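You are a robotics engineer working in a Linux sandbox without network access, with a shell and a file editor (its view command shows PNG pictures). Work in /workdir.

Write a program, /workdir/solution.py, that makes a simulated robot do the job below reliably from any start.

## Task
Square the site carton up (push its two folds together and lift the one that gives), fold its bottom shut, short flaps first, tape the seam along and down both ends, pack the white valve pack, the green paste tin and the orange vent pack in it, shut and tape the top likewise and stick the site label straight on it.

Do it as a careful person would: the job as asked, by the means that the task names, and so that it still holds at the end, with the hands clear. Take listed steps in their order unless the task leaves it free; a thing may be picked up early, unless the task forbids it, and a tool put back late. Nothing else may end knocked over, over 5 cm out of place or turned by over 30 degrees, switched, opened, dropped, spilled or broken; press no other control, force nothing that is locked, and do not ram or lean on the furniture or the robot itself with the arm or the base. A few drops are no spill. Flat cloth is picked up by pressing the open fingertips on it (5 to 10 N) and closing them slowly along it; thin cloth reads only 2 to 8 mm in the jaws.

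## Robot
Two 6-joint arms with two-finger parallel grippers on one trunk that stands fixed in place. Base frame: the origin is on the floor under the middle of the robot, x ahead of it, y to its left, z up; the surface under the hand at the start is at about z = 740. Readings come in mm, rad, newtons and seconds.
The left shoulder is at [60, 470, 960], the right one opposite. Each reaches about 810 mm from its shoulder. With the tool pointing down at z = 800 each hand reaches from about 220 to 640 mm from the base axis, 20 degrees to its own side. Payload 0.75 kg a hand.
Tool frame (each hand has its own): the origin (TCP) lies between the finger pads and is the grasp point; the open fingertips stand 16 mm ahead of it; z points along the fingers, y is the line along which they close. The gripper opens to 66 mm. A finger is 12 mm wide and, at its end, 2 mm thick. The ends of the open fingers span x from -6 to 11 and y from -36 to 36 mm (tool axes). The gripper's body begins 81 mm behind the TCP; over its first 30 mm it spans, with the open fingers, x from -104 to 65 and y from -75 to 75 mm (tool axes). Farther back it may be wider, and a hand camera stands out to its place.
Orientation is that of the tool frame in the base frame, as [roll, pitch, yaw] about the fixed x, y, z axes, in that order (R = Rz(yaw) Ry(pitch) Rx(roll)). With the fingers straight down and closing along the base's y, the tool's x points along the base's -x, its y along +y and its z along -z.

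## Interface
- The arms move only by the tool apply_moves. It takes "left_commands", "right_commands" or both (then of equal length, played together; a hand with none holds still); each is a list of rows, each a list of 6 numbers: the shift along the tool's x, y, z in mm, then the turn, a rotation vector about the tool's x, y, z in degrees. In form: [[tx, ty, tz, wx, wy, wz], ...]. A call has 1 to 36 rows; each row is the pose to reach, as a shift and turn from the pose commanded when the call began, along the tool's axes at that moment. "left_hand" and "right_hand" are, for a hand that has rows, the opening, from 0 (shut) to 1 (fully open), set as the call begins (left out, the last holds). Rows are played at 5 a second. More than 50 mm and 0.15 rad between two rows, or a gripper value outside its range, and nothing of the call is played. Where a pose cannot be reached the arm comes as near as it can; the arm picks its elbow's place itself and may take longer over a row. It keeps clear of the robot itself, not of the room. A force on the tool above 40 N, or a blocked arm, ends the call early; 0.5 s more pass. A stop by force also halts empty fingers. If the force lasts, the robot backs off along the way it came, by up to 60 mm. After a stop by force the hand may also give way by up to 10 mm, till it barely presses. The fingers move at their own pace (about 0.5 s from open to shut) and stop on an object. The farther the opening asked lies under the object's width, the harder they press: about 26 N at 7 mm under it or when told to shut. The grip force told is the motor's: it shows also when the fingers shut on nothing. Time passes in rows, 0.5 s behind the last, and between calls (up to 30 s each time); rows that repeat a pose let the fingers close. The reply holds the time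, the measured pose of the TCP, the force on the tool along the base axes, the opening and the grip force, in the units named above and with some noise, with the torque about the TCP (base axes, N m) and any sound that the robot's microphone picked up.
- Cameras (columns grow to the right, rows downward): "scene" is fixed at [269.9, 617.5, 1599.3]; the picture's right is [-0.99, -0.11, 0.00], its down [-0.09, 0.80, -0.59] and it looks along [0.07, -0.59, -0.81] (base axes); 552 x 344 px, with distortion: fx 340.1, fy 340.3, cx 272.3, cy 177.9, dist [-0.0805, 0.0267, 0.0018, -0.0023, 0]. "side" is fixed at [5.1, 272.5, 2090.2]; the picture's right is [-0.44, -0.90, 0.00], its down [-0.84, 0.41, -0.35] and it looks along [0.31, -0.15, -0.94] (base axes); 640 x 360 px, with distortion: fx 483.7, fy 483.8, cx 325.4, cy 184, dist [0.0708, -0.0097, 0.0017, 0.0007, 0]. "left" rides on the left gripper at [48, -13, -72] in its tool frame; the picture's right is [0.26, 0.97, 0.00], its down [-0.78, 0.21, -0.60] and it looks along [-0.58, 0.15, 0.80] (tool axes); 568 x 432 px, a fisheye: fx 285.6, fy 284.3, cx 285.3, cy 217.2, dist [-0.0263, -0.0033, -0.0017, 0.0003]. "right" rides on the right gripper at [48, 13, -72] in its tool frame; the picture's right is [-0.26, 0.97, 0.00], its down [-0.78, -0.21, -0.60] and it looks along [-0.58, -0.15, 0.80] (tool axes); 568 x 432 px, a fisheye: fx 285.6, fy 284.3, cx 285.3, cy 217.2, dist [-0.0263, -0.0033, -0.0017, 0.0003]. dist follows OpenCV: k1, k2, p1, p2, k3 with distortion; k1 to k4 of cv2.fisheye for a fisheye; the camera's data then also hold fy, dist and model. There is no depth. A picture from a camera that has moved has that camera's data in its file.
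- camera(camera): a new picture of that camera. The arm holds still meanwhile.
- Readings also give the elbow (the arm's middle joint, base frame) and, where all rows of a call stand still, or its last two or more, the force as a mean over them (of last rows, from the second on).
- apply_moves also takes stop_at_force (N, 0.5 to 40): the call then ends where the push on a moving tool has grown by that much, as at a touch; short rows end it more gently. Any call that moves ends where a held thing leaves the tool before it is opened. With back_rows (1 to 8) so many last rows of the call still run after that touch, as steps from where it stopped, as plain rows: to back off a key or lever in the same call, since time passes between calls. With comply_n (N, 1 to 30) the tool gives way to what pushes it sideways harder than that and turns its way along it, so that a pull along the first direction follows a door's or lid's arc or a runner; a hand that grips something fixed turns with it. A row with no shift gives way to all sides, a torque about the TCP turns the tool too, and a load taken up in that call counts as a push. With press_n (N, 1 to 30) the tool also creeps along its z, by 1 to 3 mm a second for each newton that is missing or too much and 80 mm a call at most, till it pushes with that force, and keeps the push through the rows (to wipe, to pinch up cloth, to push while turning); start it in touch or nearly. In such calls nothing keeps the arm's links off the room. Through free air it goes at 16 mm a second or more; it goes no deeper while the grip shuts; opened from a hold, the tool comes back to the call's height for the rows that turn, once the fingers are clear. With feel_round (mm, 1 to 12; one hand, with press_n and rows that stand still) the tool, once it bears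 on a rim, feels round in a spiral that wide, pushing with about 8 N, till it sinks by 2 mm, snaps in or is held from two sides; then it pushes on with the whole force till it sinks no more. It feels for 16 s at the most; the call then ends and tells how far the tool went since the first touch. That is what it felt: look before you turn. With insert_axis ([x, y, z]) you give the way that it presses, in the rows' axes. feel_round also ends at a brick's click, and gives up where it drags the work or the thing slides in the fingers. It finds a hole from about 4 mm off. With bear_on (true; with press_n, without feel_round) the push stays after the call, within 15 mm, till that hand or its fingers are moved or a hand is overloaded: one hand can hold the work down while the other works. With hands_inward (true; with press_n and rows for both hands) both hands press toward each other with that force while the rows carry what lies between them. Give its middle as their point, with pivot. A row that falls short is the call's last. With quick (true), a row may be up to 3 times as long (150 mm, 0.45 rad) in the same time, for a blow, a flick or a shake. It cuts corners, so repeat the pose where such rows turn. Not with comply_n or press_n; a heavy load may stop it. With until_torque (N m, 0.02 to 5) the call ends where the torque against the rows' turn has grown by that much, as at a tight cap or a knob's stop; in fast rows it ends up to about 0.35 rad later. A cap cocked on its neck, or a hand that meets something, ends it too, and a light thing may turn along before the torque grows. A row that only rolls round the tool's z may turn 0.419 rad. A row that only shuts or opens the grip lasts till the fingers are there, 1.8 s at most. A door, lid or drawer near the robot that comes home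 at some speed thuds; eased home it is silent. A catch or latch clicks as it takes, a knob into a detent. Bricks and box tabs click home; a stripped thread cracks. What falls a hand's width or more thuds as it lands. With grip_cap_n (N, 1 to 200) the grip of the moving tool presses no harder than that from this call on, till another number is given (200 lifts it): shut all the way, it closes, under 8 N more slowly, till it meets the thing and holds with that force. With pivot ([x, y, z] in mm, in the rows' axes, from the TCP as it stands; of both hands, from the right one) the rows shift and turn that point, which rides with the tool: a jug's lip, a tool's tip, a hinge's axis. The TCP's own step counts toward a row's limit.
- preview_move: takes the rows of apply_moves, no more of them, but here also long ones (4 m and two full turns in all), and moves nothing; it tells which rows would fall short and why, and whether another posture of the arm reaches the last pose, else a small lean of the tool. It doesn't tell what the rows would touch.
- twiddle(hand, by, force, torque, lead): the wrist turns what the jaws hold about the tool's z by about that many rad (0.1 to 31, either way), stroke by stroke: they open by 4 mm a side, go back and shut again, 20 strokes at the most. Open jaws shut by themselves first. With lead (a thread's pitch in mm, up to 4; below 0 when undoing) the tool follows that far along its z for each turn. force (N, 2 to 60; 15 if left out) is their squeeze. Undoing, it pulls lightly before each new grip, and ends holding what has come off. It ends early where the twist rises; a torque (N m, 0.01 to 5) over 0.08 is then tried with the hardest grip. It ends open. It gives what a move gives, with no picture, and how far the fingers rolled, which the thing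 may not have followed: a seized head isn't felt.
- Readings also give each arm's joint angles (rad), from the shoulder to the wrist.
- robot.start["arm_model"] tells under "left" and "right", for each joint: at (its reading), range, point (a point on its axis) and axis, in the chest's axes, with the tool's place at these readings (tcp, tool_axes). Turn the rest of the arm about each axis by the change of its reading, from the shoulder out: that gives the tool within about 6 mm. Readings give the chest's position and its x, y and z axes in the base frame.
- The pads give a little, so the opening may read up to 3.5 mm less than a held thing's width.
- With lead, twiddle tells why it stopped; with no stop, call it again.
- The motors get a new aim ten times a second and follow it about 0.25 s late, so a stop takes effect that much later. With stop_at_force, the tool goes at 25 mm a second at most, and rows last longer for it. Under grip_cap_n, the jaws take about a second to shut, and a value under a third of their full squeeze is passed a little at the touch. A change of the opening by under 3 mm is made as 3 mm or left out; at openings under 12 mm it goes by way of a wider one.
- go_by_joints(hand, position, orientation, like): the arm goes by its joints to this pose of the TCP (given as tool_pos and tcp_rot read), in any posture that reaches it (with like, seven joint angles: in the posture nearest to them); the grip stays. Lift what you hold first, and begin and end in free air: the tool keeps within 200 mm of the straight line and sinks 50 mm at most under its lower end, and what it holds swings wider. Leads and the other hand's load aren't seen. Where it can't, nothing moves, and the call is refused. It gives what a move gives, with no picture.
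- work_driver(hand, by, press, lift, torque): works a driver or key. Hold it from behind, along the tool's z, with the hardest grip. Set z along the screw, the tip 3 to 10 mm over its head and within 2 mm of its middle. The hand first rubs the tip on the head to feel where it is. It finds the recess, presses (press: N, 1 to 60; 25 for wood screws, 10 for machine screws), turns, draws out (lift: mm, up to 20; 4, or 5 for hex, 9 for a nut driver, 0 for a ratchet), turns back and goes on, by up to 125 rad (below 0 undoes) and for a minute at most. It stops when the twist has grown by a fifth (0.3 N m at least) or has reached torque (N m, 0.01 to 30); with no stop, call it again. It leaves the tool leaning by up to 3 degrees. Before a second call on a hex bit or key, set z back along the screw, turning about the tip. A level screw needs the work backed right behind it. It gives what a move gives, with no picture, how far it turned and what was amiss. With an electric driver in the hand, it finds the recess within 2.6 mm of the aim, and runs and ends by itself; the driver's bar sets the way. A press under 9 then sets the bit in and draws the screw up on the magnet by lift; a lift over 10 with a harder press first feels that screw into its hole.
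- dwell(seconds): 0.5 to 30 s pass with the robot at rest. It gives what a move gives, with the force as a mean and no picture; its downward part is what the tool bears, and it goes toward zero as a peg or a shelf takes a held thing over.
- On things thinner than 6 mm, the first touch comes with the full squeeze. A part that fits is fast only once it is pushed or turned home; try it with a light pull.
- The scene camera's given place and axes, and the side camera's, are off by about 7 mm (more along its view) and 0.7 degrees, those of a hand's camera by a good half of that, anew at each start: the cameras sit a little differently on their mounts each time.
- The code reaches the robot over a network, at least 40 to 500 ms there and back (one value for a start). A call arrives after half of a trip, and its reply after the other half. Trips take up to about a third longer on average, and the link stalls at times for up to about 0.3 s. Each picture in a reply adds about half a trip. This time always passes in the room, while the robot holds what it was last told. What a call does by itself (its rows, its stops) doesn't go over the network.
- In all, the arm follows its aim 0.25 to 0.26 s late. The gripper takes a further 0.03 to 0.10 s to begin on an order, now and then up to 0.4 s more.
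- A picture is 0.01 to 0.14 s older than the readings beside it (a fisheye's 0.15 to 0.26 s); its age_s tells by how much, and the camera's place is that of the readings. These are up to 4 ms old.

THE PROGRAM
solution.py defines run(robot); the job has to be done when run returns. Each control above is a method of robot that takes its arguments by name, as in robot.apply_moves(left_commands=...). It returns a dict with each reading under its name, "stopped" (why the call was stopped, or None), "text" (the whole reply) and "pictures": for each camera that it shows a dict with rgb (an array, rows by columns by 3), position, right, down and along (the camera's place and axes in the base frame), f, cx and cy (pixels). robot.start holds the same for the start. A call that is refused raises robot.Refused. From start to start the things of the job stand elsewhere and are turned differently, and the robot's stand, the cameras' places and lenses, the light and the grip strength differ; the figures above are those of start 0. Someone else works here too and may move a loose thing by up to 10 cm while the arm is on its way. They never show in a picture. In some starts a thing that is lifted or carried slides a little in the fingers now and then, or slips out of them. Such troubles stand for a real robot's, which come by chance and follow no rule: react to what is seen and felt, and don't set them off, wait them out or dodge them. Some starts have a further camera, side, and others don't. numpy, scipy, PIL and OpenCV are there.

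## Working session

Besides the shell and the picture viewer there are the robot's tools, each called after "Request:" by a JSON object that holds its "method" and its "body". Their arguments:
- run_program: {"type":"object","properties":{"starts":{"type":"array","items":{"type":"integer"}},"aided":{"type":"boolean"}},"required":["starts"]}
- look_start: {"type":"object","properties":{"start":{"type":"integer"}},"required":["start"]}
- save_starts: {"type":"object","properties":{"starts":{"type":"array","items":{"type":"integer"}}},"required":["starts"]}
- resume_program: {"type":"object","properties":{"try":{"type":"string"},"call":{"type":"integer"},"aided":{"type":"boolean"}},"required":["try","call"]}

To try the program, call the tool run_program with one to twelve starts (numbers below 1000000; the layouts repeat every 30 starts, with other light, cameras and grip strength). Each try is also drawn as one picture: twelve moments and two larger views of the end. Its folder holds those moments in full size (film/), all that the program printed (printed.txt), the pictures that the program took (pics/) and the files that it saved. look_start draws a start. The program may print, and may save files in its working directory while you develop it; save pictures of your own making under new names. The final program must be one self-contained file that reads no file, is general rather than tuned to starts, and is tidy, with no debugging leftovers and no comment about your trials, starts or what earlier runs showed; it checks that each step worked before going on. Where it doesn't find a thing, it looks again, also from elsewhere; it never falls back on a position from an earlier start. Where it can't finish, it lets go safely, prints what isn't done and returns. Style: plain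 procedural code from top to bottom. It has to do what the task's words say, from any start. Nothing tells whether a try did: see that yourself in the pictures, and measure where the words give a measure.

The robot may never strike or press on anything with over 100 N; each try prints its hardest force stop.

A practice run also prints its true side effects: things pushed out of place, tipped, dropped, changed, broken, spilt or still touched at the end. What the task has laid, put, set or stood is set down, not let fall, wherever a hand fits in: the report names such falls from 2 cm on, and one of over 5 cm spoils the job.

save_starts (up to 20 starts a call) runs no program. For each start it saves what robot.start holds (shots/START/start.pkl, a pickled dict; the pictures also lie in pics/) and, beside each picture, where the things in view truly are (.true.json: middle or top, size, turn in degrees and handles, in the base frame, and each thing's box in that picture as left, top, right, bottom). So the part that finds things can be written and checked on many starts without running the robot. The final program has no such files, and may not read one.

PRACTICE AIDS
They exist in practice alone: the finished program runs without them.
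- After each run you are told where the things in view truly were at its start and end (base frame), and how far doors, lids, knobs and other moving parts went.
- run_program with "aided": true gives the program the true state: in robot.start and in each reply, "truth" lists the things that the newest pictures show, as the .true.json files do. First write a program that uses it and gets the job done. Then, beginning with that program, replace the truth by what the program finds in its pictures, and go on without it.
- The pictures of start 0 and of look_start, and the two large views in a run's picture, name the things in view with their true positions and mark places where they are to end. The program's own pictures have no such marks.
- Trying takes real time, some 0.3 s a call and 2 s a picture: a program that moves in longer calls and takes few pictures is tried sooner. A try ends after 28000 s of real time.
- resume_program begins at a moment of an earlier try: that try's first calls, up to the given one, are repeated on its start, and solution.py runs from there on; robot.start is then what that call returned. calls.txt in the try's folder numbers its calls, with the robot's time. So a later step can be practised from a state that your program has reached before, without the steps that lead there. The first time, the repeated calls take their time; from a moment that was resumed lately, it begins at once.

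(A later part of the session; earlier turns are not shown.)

```bash
cd /workdir && ls -la . src tools state data | head -150 && wc -l src/*.py dev.py
```

```text
.:
total 128
drwxr-xr-x 13 agent agent  4096 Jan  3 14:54 .
drwxr-xr-x 22 root  root   4096 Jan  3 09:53 ..
drwxr-xr-x  2 agent agent  4096 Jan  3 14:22 __pycache__
drwxr-xr-x  2 agent agent  4096 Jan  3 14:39 data
-rw-r--r--  1 agent agent  7881 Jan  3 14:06 dev.py
-rw-r--r--  1 agent agent   651 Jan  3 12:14 exp.py
-rw-r--r--  1 agent agent  4666 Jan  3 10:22 lib0.py
drwxr-xr-x  3 agent agent  4096 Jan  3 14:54 old
drwxr-xr-x  2 agent agent  4096 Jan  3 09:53 pics
-rw-r--r--  1 agent agent  1151 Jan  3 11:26 plan1.py
-rw-r--r--  1 agent agent   643 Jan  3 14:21 plan10.py
-rw-r--r--  1 agent agent  1123 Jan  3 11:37 plan2.py
-rw-r--r--  1 agent agent  1321 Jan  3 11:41 plan3.py
-rw-r--r--  1 agent agent   823 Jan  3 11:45 plan4.py
-rw-r--r--  1 agent agent  2203 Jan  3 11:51 plan5.py
-rw-r--r--  1 agent agent   998 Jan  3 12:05 plan6.py
-rw-r--r--  1 agent agent  1762 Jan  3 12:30 plan7.py
-rw-r--r--  1 agent agent  2685 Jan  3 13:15 plan8.py
-rw-r--r--  1 agent agent  1303 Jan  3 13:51 plan9.py
drwxr-xr-x 83 agent agent  4096 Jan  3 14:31 runs
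drwxr-xr-x 32 agent agent  4096 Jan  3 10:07 shots
-rw-r--r--  1 agent agent   323 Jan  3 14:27 solution.py
drwxr-xr-x  2 agent agent  4096 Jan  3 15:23 src
drwxr-xr-x  3 agent agent  4096 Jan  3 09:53 start0
drwxr-xr-x  2 agent agent  4096 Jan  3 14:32 state
drwxr-xr-x  3 agent agent  4096 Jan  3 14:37 tools
drwxr-xr-x  2 agent agent  4096 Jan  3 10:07 view

data:
total 338160
drwxr-xr-x  2 agent agent     4096 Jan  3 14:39 .
drwxr-xr-x 13 agent agent     4096 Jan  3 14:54 ..
-rw-r--r--  1 agent agent     5091 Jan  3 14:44 found0.pkl
-rw-r--r--  1 agent agent     5091 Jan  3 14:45 found1.pkl
-rw-r--r--  1 agent agent     5309 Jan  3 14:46 found10.pkl
-rw-r--r--  1 agent agent     5309 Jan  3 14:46 found11.pkl
-rw-r--r--  1 agent agent     5309 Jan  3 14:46 found12.pkl
-rw-r--r--  1 agent agent     5091 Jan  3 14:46 found13.pkl
-rw-r--r--  1 agent agent     5309 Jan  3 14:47 found14.pkl
-rw-r--r--  1 agent agent     5309 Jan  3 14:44 found15.pkl
-rw-r--r--  1 agent agent     5091 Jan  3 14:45 found16.pkl
-rw-r--r--  1 agent agent     5309 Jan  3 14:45 found17.pkl
-rw-r--r--  1 agent agent     5143 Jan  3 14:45 found18.pkl
-rw-r--r--  1 agent agent     5309 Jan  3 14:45 found19.pkl
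-rw-r--r--  1 agent agent     5091 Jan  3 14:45 found2.pkl
-rw-r--r--  1 agent agent     5309 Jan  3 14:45 found20.pkl
-rw-r--r--  1 agent agent     5091 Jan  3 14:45 found21.pkl
-rw-r--r--  1 agent agent     5309 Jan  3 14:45 found22.pkl
-rw-r--r--  1 agent agent     5309 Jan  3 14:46 found23.pkl
-rw-r--r--  1 agent agent     5309 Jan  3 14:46 found24.pkl
-rw-r--r--  1 agent agent     5309 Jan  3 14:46 found25.pkl
-rw-r--r--  1 agent agent     5309 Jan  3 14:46 found26.pkl
-rw-r--r--  1 agent agent     5143 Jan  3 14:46 found27.pkl
-rw-r--r--  1 agent agent     5309 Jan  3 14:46 found28.pkl
-rw-r--r--  1 agent agent     5309 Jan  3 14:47 found29.pkl
-rw-r--r--  1 agent agent     5309 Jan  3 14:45 found3.pkl
-rw-r--r--  1 agent agent     4872 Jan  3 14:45 found4.pkl
-rw-r--r--  1 agent agent     5309 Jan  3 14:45 found5.pkl
-rw-r--r--  1 agent agent     5091 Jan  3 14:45 found6.pkl
-rw-r--r--  1 agent agent     5309 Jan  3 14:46 found7.pkl
-rw-r--r--  1 agent agent     5091 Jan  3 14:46 found8.pkl
-rw-r--r--  1 agent agent     5309 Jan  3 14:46 found9.pkl
-rw-r--r--  1 agent agent   129383 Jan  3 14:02 m0.pkl
-rw-r--r--  1 agent agent   168434 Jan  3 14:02 m1.pkl
-rw-r--r--  1 agent agent   100451 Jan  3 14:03 m13.pkl
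-rw-r--r--  1 agent agent   152408 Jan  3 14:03 m16.pkl
-rw-r--r--  1 agent agent   161702 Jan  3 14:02 m2.pkl
-rw-r--r--  1 agent agent   119273 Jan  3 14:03 m21.pkl
-rw-r--r--  1 agent agent   145550 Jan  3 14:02 m4.pkl
-rw-r--r--  1 agent agent   119261 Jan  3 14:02 m6.pkl
-rw-r--r--  1 agent agent   105965 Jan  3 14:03 m8.pkl
-rw-r--r--  1 agent agent 11021212 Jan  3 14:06 views0.pkl
-rw-r--r--  1 agent agent 11021212 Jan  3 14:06 views1.pkl
-rw-r--r--  1 agent agent 11722015 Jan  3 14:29 views10.pkl
-rw-r--r--  1 agent agent 11722015 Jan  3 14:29 views11.pkl
-rw-r--r--  1 agent agent 11722015 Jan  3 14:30 views12.pkl
-rw-r--r--  1 agent agent 11021212 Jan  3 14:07 views13.pkl
-rw-r--r--  1 agent agent 11722015 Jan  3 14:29 views14.pkl
-rw-r--r--  1 agent agent 11722015 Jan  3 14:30 views15.pkl
-rw-r--r--  1 agent agent 11021212 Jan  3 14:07 views16.pkl
-rw-r--r--  1 agent agent 11722015 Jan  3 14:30 views17.pkl
-rw-r--r--  1 agent agent 11722015 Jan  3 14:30 views18.pkl
-rw-r--r--  1 agent agent 11722015 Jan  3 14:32 views19.pkl
-rw-r--r--  1 agent agent 11021212 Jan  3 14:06 views2.pkl
-rw-r--r--  1 agent agent 11722015 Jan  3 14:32 views20.pkl
-rw-r--r--  1 agent agent 11021212 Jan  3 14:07 views21.pkl
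-rw-r--r--  1 agent agent 11722015 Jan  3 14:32 views22.pkl
-rw-r--r--  1 agent agent 11722015 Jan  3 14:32 views23.pkl
-rw-r--r--  1 agent agent 11722015 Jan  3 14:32 views24.pkl
-rw-r--r--  1 agent agent 11722015 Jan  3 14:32 views25.pkl
-rw-r--r--  1 agent agent 11722015 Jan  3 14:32 views26.pkl
-rw-r--r--  1 agent agent 11722015 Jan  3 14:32 views27.pkl
-rw-r--r--  1 agent agent 11722015 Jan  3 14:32 views28.pkl
-rw-r--r--  1 agent agent 11722015 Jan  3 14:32 views29.pkl
-rw-r--r--  1 agent agent 11722015 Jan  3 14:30 views3.pkl
-rw-r--r--  1 agent agent 10440362 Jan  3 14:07 views4.pkl
-rw-r--r--  1 agent agent 11722015 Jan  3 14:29 views5.pkl
-rw-r--r--  1 agent agent 11021212 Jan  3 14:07 views6.pkl
-rw-r--r--  1 agent agent 11722015 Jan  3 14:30 views7.pkl
-rw-r--r--  1 agent agent 11021212 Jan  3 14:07 views8.pkl
-rw-r--r--  1 agent agent 11722015 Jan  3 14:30 views9.pkl

src:
total 108
drwxr-xr-x  2 agent agent  4096 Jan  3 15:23 .
drwxr-xr-x 13 agent agent  4096 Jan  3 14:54 ..
-rw-r--r--  1 agent agent 21170 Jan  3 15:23 a_core.py
-rw-r--r--  1 agent agent  6387 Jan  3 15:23 b_room.py
-rw-r--r--  1 agent agent  2450 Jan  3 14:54 c_carton.py
-rw-r--r--  1 agent agent  9626 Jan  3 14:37 d_sight.py
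-rw-r--r--  1 agent agent  6417 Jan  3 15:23 e_things.py
-rw-r--r--  1 agent agent  5507 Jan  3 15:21 f_poses.py
-rw-r--r--  1 agent agent 10846 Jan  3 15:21 g_plans.py
-rw-r--r--  1 agent agent  4619 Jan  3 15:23 h_look.py
-rw-r--r--  1 agent agent  6179 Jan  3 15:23 i_goods.py
-rw-r--r--  1 agent agent  7439 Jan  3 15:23 j_square.py

state:
total 295384
drwxr-xr-x  2 agent agent     4096 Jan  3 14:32 .
drwxr-xr-x 13 agent agent     4096 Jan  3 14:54 ..
-rw-r--r--  1 agent agent    10478 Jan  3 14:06 cal0.pkl
-rw-r--r--  1 agent agent    11548 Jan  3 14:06 cal1.pkl
-rw-r--r--  1 agent agent    10044 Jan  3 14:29 cal10.pkl
-rw-r--r--  1 agent agent    11415 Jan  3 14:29 cal11.pkl
-rw-r--r--  1 agent agent    10537 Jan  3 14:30 cal12.pkl
-rw-r--r--  1 agent agent  1272532 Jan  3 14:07 cal13.pkl
-rw-r--r--  1 agent agent    10221 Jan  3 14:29 cal14.pkl
-rw-r--r--  1 agent agent    10310 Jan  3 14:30 cal15.pkl
-rw-r--r--  1 agent agent  1273862 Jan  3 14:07 cal16.pkl
-rw-r--r--  1 agent agent    10920 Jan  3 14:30 cal17.pkl
-rw-r--r--  1 agent agent    10415 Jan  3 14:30 cal18.pkl
-rw-r--r--  1 agent agent    10894 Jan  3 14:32 cal19.pkl
-rw-r--r--  1 agent agent    11041 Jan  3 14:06 cal2.pkl
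-rw-r--r--  1 agent agent    10683 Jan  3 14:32 cal20.pkl
-rw-r--r--  1 agent agent  1272976 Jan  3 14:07 cal21.pkl
-rw-r--r--  1 agent agent    10308 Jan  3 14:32 cal22.pkl
-rw-r--r--  1 agent agent    11295 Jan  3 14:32 cal23.pkl
-rw-r--r--  1 agent agent    10356 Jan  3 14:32 cal24.pkl
-rw-r--r--  1 agent agent    10897 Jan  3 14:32 cal25.pkl
-rw-r--r--  1 agent agent    11524 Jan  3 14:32 cal26.pkl
-rw-r--r--  1 agent agent    10801 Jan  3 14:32 cal27.pkl
-rw-r--r--  1 agent agent    10709 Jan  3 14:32 cal28.pkl
-rw-r--r--  1 agent agent    10759 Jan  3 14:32 cal29.pkl
-rw-r--r--  1 agent agent    10116 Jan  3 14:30 cal3.pkl
-rw-r--r--  1 agent agent  1273018 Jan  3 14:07 cal4.pkl
-rw-r--r--  1 agent agent 11587034 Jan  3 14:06 cal4_old.pkl
  535 src/a_core.py
  154 src/b_room.py
   53 src/c_carton.py
  170 src/d_sight.py
  120 src/e_things.py
  107 src/f_poses.py
  244 src/g_plans.py
   94 src/h_look.py
  161 src/i_goods.py
  154 src/j_square.py
  122 dev.py
 1914 total
```

```bash
cd /workdir && cat src/a_core.py
```

```text
import re
from itertools import product

import numpy as np
import cv2
from scipy.optimize import least_squares
from scipy.spatial.transform import Rotation

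X, Y, Z = np.eye(3)
BENCH = 740.0
L, R = "left", "right"
SIDE = {L: -1, R: 1}
TIP = np.array([3.0, 0, 16])  # the middle between the fingertips, in the tool frame
S = {}  # what the program knows: readings, calibration, the things on the bench


class Trouble(Exception):
    """A step did not work and cannot be made good."""


# ---------------------------------------------------------------- geometry

def unit(v):
    v = np.asarray(v, float)
    return v / np.linalg.norm(v)


def pose(p, rotation=None):
    T = np.eye(4)
    T[:3, 3] = p
    if rotation is not None:
        T[:3, :3] = rotation
    return T


def inv(T):
    return pose(-T[:3, :3].T @ T[:3, 3], T[:3, :3].T)


def at(T, points):
    return np.asarray(points, float) @ T[:3, :3].T + T[:3, 3]


def turn(degrees):
    return Rotation.from_rotvec(np.radians(np.asarray(degrees, float))).as_matrix()


def angles(rotation):
    return np.degrees(Rotation.from_matrix(rotation).as_rotvec())


def rot_z(a):
    c, s = np.cos(a), np.sin(a)
    return np.array([[c, -s, 0], [s, c, 0], [0, 0, 1.0]])


def rot_y(a):
    c, s = np.cos(a), np.sin(a)
    return np.array([[c, 0, s], [0, 1.0, 0], [-s, 0, c]])


def rot_x(a):
    c, s = np.cos(a), np.sin(a)
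    return np.array([[1.0, 0, 0], [0, c, -s], [0, s, c]])


def sind(a):
    return np.sin(np.radians(a))


def cosd(a):
    return np.cos(np.radians(a))


def wrap(a, period=360.0):
    return (a + period / 2) % period - period / 2


def placed(x, y, yaw, z=BENCH):
    return pose([x, y, z], rot_z(np.radians(yaw)))


def yaw_of(T):
    return np.degrees(np.arctan2(T[1, 0], T[0, 0]))


def axes(z, x=None, y=None):
    """The orientation that points along z, with its x (or y) as near to the given one as can be."""
    z = unit(z)
    if x is None:
        x = np.cross(y, z)
    x = unit(x - z * np.dot(x, z))
    return np.column_stack([x, np.cross(z, x), z])


def spun(degrees):
    return pose(np.zeros(3), turn(degrees))


def shifted(T, d):
    return pose(T[:3, 3] + d, T[:3, :3])


def turned(T, point, degrees):
    return pose(point, turn(degrees)) @ shifted(T, -np.asarray(point, float))


def tip_at(point, rotation):
    """The tool pose that has the fingertips at a point."""
    return pose(np.asarray(point, float) - rotation @ TIP, rotation)


def gap(A, B):
    """Shift (mm) and turn (degrees) from pose A to pose B, in base axes."""
    return np.r_[B[:3, 3] - A[:3, 3], angles(B[:3, :3] @ A[:3, :3].T)]


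def between(A, B, t):
    d = gap(A, B) * t
    return pose(A[:3, 3] + d[:3], turn(d[3:]) @ A[:3, :3])


# ---------------------------------------------------------------- the arms

LOW = np.array([-3.054, -1.815, 0.035, -3.054, 0.0, -3.054])
HIGH = np.array([3.054, 1.2217, 3.1067, 3.054, 2.199, 3.054])
SOFTNESS = np.radians([0.8, 0.165, 0.13, 0.8, 0.48, 0.9])  # per N m
FRICTION = np.radians([0.13, 0.66, 0.42, 0.16, 0.2, 0.17])
PARKED = np.radians([-12.0, -14.0, 98.0, 0.0, 92.0, 0.0])
SHOULDER = {hand: pose([60, -470 * s, 960]) for hand, s in SIDE.items()}


def links(hand, q):
    """Frames of the upper arm, the forearm, the wrist and the tool."""
    s = SIDE[hand]
    upper = S["shoulder"][hand] @ pose(np.zeros(3), rot_z(s * q[0]) @ rot_y(q[1]))
    fore = upper @ pose([60, 0, 300], rot_y(q[2]))
    wrist = fore @ pose([0, 0, 300], rot_z(s * q[3]) @ rot_y(q[4]))
    return upper, fore, wrist, wrist @ pose([0, 0, 200], rot_z(s * q[5]))


def forward(hand, q):
    return links(hand, q)[3]


def inverse(hand, T):
    """Joint angles for a tool pose, with the wrist bent forward; None where the arm is too short."""
    s, T = SIDE[hand], inv(S["shoulder"][hand]) @ T
    w = T[:3, 3] - 200 * T[:3, 2]
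    out, upper = np.hypot(w[0], w[1]), np.hypot(60, 300)
    c = (w @ w - upper ** 2 - 300 ** 2) / (600 * upper)
    if abs(c) > 1:
        return None
    bend, crank = np.arccos(c), np.arctan2(60, 300)
    waist = np.arctan2(w[1], w[0])
    shoulder = np.arctan2(out, w[2]) - np.arctan2(300 * np.sin(bend), upper + 300 * np.cos(bend)) - crank
    M = (rot_z(waist) @ rot_y(shoulder + bend + crank)).T @ T[:3, :3]
    return np.array([s * waist, shoulder, bend + crank, s * np.arctan2(M[1, 2], M[0, 2]),
                     np.arccos(np.clip(M[2, 2], -1, 1)), s * np.arctan2(M[2, 1], -M[2, 0])])


def to_motors(hand, q):
    """The tool pose that the robot itself reckons for some joint readings."""
    return SHOULDER[hand] @ inv(S["shoulder"][hand]) @ forward(hand, q)


def from_motors(hand, T):
    return inverse(hand, S["shoulder"][hand] @ inv(SHOULDER[hand]) @ T)


def leeway(q):
    """Degrees left to the nearest joint limit, the stretched elbow or the stretched wrist."""
    if q is None:
        return -90.0
    return np.degrees(min((q - LOW).min(), (HIGH - q).min(), (q[2] - 0.4) / 2))


def sag(hand, q, push=np.zeros(3)):
    """How far the joints give under the arm's weight, its load and a push (N) that it exerts."""
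    s = SIDE[hand]
    upper, fore, wrist, tool = links(hand, q)
    axis = np.array([s * Z, upper[:3, 1], fore[:3, 1], s * fore[:3, 2], wrist[:3, 1], s * wrist[:3, 2]])
    lever = np.zeros((6, 3))
    lever[:2] += 5.9 * upper[:3, 2] + upper[:3, 0]
    lever[:3] += 3.3 * fore[:3, 2]
    lever += 0.65 * wrist[:3, 2] - 0.1 * tool[:3, 0]
    weight, centre = S["load"][hand]
    origin = np.array([upper[:3, 3]] * 2 + [fore[:3, 3]] + [wrist[:3, 3]] * 3)
    lever += weight * (at(tool, centre) - origin) / 1000
    torque = np.cross(lever, -Z) - np.cross(at(tool, S["point"][hand]) - origin, push) / 1000
    return SOFTNESS * (torque * axis).sum(1)


def read_pose(reply, hand):
    return pose(reply[hand + "_tool_pos"], Rotation.from_euler("xyz", reply[hand + "_tcp_rot"]).as_matrix())


def joints(hand):
    """The true joint angles, from the last reading."""
    return S["read"][hand] + S["offset"][hand]


def tool(hand):
    return forward(hand, joints(hand))


def opening(hand):
    return S["reply"][hand + "_grip_width"]


def force(hand):
    return np.array(S["reply"][hand + "_force"], float)


def take_readings(reply):
    S["reply"] = {k: v for k, v in reply.items() if k != "pictures"}
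    for hand in SIDE:
        told = np.array(reply[hand + "_joint angles"])[[0, 1, 3, 4, 5, 6]]
        fine = from_motors(hand, read_pose(reply, hand))
        S["read"][hand] = fine if fine is not None and np.abs(fine - told).max() < 0.02 else told


def trust_reading(hand):
    """In free air the reading shows where the motors are aimed."""
    q = S["read"][hand]
    S["command"][hand] = to_motors(hand, q - sag(hand, q) + FRICTION * S["drag"][hand])
    S["aim"][hand], S["push"][hand] = joints(hand), np.zeros(3)


def commands(hand, path, push):
    """Motor poses that bring the true tool along a path of joint angles, against sag and friction."""
    out, before, drag = [], S["aim"][hand], S["drag"][hand]
    for q, now in zip(path, np.linspace(S["push"][hand], push, len(path) + 1)[1:]):
        drag = np.clip(drag + (q - before) / 0.002, -1, 1)
        before = q
        out.append((to_motors(hand, q - S["offset"][hand] - sag(hand, q, now) + FRICTION * drag), drag, q, now))
    return out


def play(paths, grip=None, push=None, **options):
    """Play joint paths of equal length, a row a point. True if they ended at a touch that was asked for.

    The hands named in push bear on something, with a force that changes steadily to the one given."""
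    push = push or {}
    steps = {hand: commands(hand, path, push.get(hand, np.zeros(3))) for hand, path in paths.items()}
    first = {hand: S["command"][hand] for hand in paths}
    rows = {hand: [] for hand in paths}
    for k in range(len(next(iter(steps.values())))):
        hops = [gap(first[hand], steps[hand][k][0]) for hand in paths]
        parts = int(max(max(np.linalg.norm(d[:3]) / 48, np.linalg.norm(d[3:]) / 8.3) for d in hops)) + 1
        for hand in paths:
            T, *rest = steps[hand][k]
            rows[hand] += [(between(first[hand], T, (i + 1) / parts), *rest) for i in range(parts)]
            first[hand] = T
    total = len(rows[hand])
    size = -(-total // -(-total // 36))
    for k in range(0, total, size):
        call = dict(options)
        for hand in paths:
            moves = [inv(S["command"][hand]) @ T for T, *_ in rows[hand][k:k + size]]
            call[hand + "_commands"] = [np.r_[M[:3, 3], angles(M[:3, :3])].round(3).tolist() for M in moves]
            if grip and hand in grip and k == 0:
                call[hand + "_hand"] = float(np.clip(grip[hand] / 66, 0, 1))
        reply = S["robot"].apply_moves(**call)
        take_readings(reply)
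        stopped = reply["stopped"] or ""
        for hand in paths:
            S["command"][hand], S["drag"][hand], S["aim"][hand], S["push"][hand] = rows[hand][k:k + size][-1]
            if stopped or hand not in push:
                trust_reading(hand)
        if "now the measured" in stopped:
            S["command"] = {hand: read_pose(reply, hand) for hand in SIDE}
        if "held thing left" in stopped and all(S["held"][hand] is None for hand in SIDE if f"{hand} hand" in stopped):
            done = min(k + int(re.search(r"row (\d+)", stopped)[1]), total) - 1
            rest = {hand: [q for _, _, q, _ in rows[hand][done:]] if hand in paths
                    else [S["aim"][hand]] * (total - done) for hand in SIDE}
            return play(rest, push={**{h: S["push"][h] for h in SIDE if h not in paths}, **push}, **options)
        if stopped and "stop_at_force" not in options:
            raise Trouble(stopped)
        if stopped:
            return True
    return False


def paced(paths, speed):
    """Resample joint paths of equal length to rows at a tool speed (mm/s), easing in and out."""
    cost = 0
    for hand, path in paths.items():
        tools = [forward(hand, q) for q in path]
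        hops = np.array([gap(a, b) for a, b in zip(tools, tools[1:])])
        cost = np.maximum(cost, np.maximum.reduce([
            np.linalg.norm(hops[:, :3], axis=1), 5.0 * np.linalg.norm(hops[:, 3:], axis=1),
            170 * np.abs(np.diff(path, axis=0)).max(1)]))
    way = np.r_[0, np.cumsum(cost + 1e-6)]
    count = int(way[-1] / (speed / 5)) + 1
    pace = np.minimum(1.0, 0.4 * np.minimum(np.arange(1, count + 3), np.arange(count + 2, 0, -1)))
    if way[-1] < 8:
        pace = np.ones(1)
    marks = np.cumsum(pace) / pace.sum() * way[-1]
    return {hand: np.column_stack([np.interp(marks, way, column) for column in np.array(path).T])
            for hand, path in paths.items()}


def solved(hand, poses):
    path = [inverse(hand, T) for T in poses]
    if any(leeway(q) < 0 for q in path):
        raise Trouble(f"the {hand} arm cannot reach along its way")


def follow(ways, speed=150, **options):
    """Lead the tools through lists of poses of equal length, in straight lines."""
    paths = {}
    for hand, way in ways.items():
        way = [forward(hand, S["aim"][hand])] + list(way)
        parts = max(1, 12 // (len(way) - 1))
        paths[hand] = solved(hand, way[:1] + [between(a, b, (i + 1) / parts)
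                                              for a, b in zip(way, way[1:]) for i in range(parts)])
    return play(paced(paths, speed), **options)


def swing(goals, speed=200, **options):
    """Go to joint angles on a straight line of the joints."""
    return play(paced({hand: np.linspace(S["aim"][hand], q, 16) for hand, q in goals.items()}, speed), **options)


def settle(goals, within=1.5):
    """Take out what the soft joints have left over at poses in free air."""
    for _ in range(3):
        off = {hand: T for hand, T in goals.items() if np.linalg.norm(gap(tool(hand), T)[:3]) > within}
        if not off:
            return
        play({hand: solved(hand, [T]) for hand, T in off.items()})


def bear(push, rows=4):
    """Change the force with which the hands push where they stand."""
    return play({hand: [S["aim"][hand]] * rows for hand in push}, push=push)


def set_grip(hand, width, rows=3, **options):
    """Work the fingers while the arm stands still."""
    reply = S["robot"].apply_moves(**{hand + "_commands": [[0.0] * 6] * rows,
                                      hand + "_hand": float(np.clip(width / 66, 0, 1))}, **options)
    take_readings(reply)
    return opening(hand)


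def carry(hand, balls=None, weight=0.0, centre=TIP, point=TIP):
    """Note what a hand holds, in its tool frame: its shape, its weight (N) and centre, and the point it pushes with."""
    S["held"][hand], S["load"][hand], S["point"][hand] = balls, (weight, centre), point


def begin(robot):
    S.update(robot=robot, shoulder=dict(SHOULDER))
    S.update({name: {} for name in ("read", "command", "aim", "push", "offset", "drag", "held", "load", "point",
                                    "mount", "told_mount", "white", "at", "room")})
    take_readings(robot.start)
    for hand in SIDE:
        S["offset"][hand] = S["drag"][hand] = np.zeros(6)
        carry(hand)
        S["mount"][hand] = S["told_mount"][hand] = (
            inv(read_pose(robot.start, hand)) @ told_place(robot.start["pictures"][hand]))
        trust_reading(hand)


# ---------------------------------------------------------------- the cameras

def told_place(picture):
    u, _, v = np.linalg.svd(np.column_stack([picture["right"], picture["down"], picture["along"]]))
    return pose(picture["position"], u @ v)


def place_of(view):
    """Where the hand camera of a picture truly was."""
    hand = view["name"]
    return forward(hand, view["read"] + S["offset"][hand]) @ S["mount"][hand]


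def look(hand):
    """A new picture of a hand's camera, with its true place."""
    take_readings(S["robot"].dwell(seconds=0.5))
    view = dict(S["robot"].camera(camera=hand)["pictures"][hand], name=hand)
    q = from_motors(hand, told_place(view) @ inv(S["told_mount"][hand]))
    view["read"] = q if q is not None and np.abs(q - S["read"][hand]).max() < 0.03 else S["read"][hand]
    view["place"] = place_of(view)
    view["arms"] = np.vstack([arm_balls(arm, joints(arm), laden=False) for arm in SIDE])
    return view


def project(view, points):
    """Pixels of points in the base frame."""
    points = np.asarray(points, float)
    x, y, z = at(inv(view["place"]), points.reshape(-1, 3)).T
    k = view["dist"]
    if view["model"] == "fisheye":
        r = np.hypot(x, y) + 1e-9
        t = np.arctan2(r, z)
        t2 = np.minimum(t * t, 2.5)
        g = t * (1 + t2 * (k[0] + t2 * (k[1] + t2 * (k[2] + t2 * k[3])))) / r
        u, v = x * g, y * g
    else:
        x, y = x / np.maximum(z, 1.0), y / np.maximum(z, 1.0)
        r2 = np.minimum(x * x + y * y, 1.5)
        g = 1 + r2 * (k[0] + r2 * (k[1] + r2 * k[4]))
        u = x * g + 2 * k[2] * x * y + k[3] * (r2 + 2 * x * x)
        v = y * g + 2 * k[3] * x * y + k[2] * (r2 + 2 * y * y)
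    pixels = np.stack([u * view["f"] + view["cx"], v * view["fy"] + view["cy"]], -1)
    return pixels.reshape(points.shape[:-1] + (2,))


def in_picture(view, pixels, rim=4):
    rows, columns = view["rgb"].shape[:2]
    u, v = pixels[..., 0], pixels[..., 1]
    inside = (u > rim) & (v > rim) & (u < columns - 1 - rim) & (v < rows - 1 - rim)
    if view["model"] == "fisheye":
        inside &= np.hypot(u - view["cx"], v - view["cy"]) < 0.98 * view["f"] - rim
    return inside


def grid(corner, right, down, columns, rows):
    return (np.asarray(corner, float) + np.arange(columns)[None, :, None] * np.asarray(right, float)
            + np.arange(rows)[:, None, None] * np.asarray(down, float))


def sampled(view, points, image=None):
    """What a picture shows at an array (rows, columns, 3) of points, and which of them are in it."""
    pixels = project(view, points).astype(np.float32)
    image = view["rgb"] if image is None else image
    return cv2.remap(image, pixels[..., 0], pixels[..., 1], cv2.INTER_LINEAR), in_picture(view, pixels)


# ---------------------------------------------------------------- calibration

SURVEY = np.radians([[-26, 10, 110, 61, 65, 99], [53, 7, 100, 4, 60, 83], [34, 29, 74, 34, 82, 42],
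                     [47, 46, 59, -35, 83, -120], [66, 25, 86, -48, 99, -111], [36, -32, 154, -66, 50, -48],
                     [-57, -23, 141, 54, 66, 8]])


def bench_marks(view):
    """Marks in the grain of the bench: their places on it, their looks and their rays in the camera."""
    eye = view["place"][:3, 3]
    points = grid([230, eye[1] - 450, BENCH], X, Y, 620, 900)
    flat, inside = sampled(view, points)
    inside &= np.linalg.norm(points - eye, axis=2) < 1.9 * (eye[2] - BENCH)
    grey = cv2.GaussianBlur(cv2.cvtColor(flat, cv2.COLOR_RGB2GRAY), (0, 0), 0.8)
    sift = cv2.SIFT_create(contrastThreshold=0.008, edgeThreshold=8)
    found = sift.detect(grey, cv2.erode(inside.astype(np.uint8), np.ones((9, 9))))
    found = sorted({k.pt: k for k in found}.values(), key=lambda k: -k.response)[:1500]
    if len(found) < 12:
        return None
    for k in found:
        k.angle = 0
    found, looks = sift.compute(grey, found)
    places = points[0, 0] + np.array([[*k.pt, 0] for k in found])
    return places, looks, at(inv(view["place"]), places)


def shared_marks(a, b, reach):
    """Rays to the marks that two pictures have in common."""
    unlike = (a[1] ** 2).sum(1)[:, None] + (b[1] ** 2).sum(1) - 2 * a[1] @ b[1].T
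    unlike[np.hypot(a[0][:, :1] - b[0][:, 0], a[0][:, 1:2] - b[0][:, 1]) > reach] = 1e9
    partner, best = unlike.argmin(1), np.partition(unlike, 1, axis=1)
    i = np.flatnonzero((best[:, 0] < 0.7 * best[:, 1]) & (best[:, 0] < 260 ** 2)
                       & (unlike.argmin(0)[partner] == np.arange(len(partner))))
    if len(i) < 12:
        return None
    _, fits = cv2.findHomography(a[0][i, :2], b[0][partner[i], :2], cv2.RANSAC, 1.5)
    if fits is None or fits.sum() < 12:
        return None
    i = i[fits.ravel() > 0]
    return a[2][i], b[2][partner[i]]


def calibrate(views):
    """Find the errors of joints, hand cameras and shoulders that make all pictures of the bench agree."""
    spread = np.tile([1, 0.7, 0.5, 2, 1.5, 2.5, 4, 4, 4, 0.35, 0.35, 0.35, 2, 2.5, 2, 0.3, 0.5, 0.01], 2)

    def adopt(errors):
        for hand, e in zip(SIDE, errors.reshape(2, -1)):
            S["offset"][hand] = np.radians(e[:6])
            S["mount"][hand] = shifted(spun(e[9:12]) @ S["told_mount"][hand], e[6:9])
            S["shoulder"][hand] = SHOULDER[hand] @ pose(e[12:15], turn(e[15:]))
        for view in views:
            view["place"] = place_of(view)

    def mismatch(errors):
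        adopt(errors)
        places = np.array([view["place"] for view in views])
        hits, ranges = [], 0
        for index, ray in ((first, rays_a), (second, rays_b)):
            way = np.einsum("nij,nj->ni", places[index, :3, :3], ray)
            way *= ((BENCH - places[index, 2, 3]) / way[:, 2])[:, None]
            hits.append(places[index, :2, 3] + way[:, :2])
            ranges = ranges + np.linalg.norm(way, axis=1)
        return (hits[0] - hits[1]) * (600 / ranges)[:, None]

    errors = np.zeros(36)
    for reach, scales in ((110, (30, 10, 4, 2, 1)), (6, (1, 0.7, 0.7))):
        marks = [bench_marks(view) for view in views]
        pairs = [(i, j, shared_marks(marks[i], marks[j], reach))
                 for i in range(len(views)) for j in range(i) if marks[i] and marks[j]]
        pairs = [p for p in pairs if p[2]]
        if sum(views[i]["name"] != views[j]["name"] for i, j, _ in pairs) < 2 or len(pairs) < len(views):
            return False
        first, second = (np.concatenate([[p[k]] * len(p[2][0]) for p in pairs]) for k in (0, 1))
        rays_a, rays_b = (np.vstack([p[2][k] for p in pairs]) for k in (0, 1))
        share = np.concatenate([[min(1.0, 30 / len(p[2][0]))] * len(p[2][0]) for p in pairs])
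        for scale in scales:
            for _ in range(2):
                miss = mismatch(errors)
                weight = np.repeat(share / (scale ** 2 + (miss ** 2).sum(1)), 2)
                slope = np.column_stack([(mismatch(errors + d) - miss).ravel() * 1e3 for d in np.eye(36) / 1e3])
                errors = errors - np.linalg.solve(slope.T @ (slope * weight[:, None]) + np.diag(spread ** -2.0),
                                                  slope.T @ (miss.ravel() * weight) + errors / spread ** 2)
        left_over = np.median(np.linalg.norm(mismatch(errors), axis=1))
    for hand in SIDE:
        S["aim"][hand] = joints(hand)
    S["fit"] = (len(pairs), len(first), left_over, errors)
    return left_over < 1.5


def survey():
    """Look the bench over with both hand cameras and calibrate the arms on what they saw."""
    views = []
    swing({hand: PARKED for hand in SIDE})
    for extra in (0.0, 0.12):
        for hand in SIDE:
            for q in SURVEY:
                swing({hand: q - [extra, 0, extra / 2, 0, 0, 2 * extra]})
                views.append(look(hand))
            swing({hand: PARKED})
        if calibrate(views):
            return views
    raise Trouble("the arms could not be calibrated on the bench")
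```

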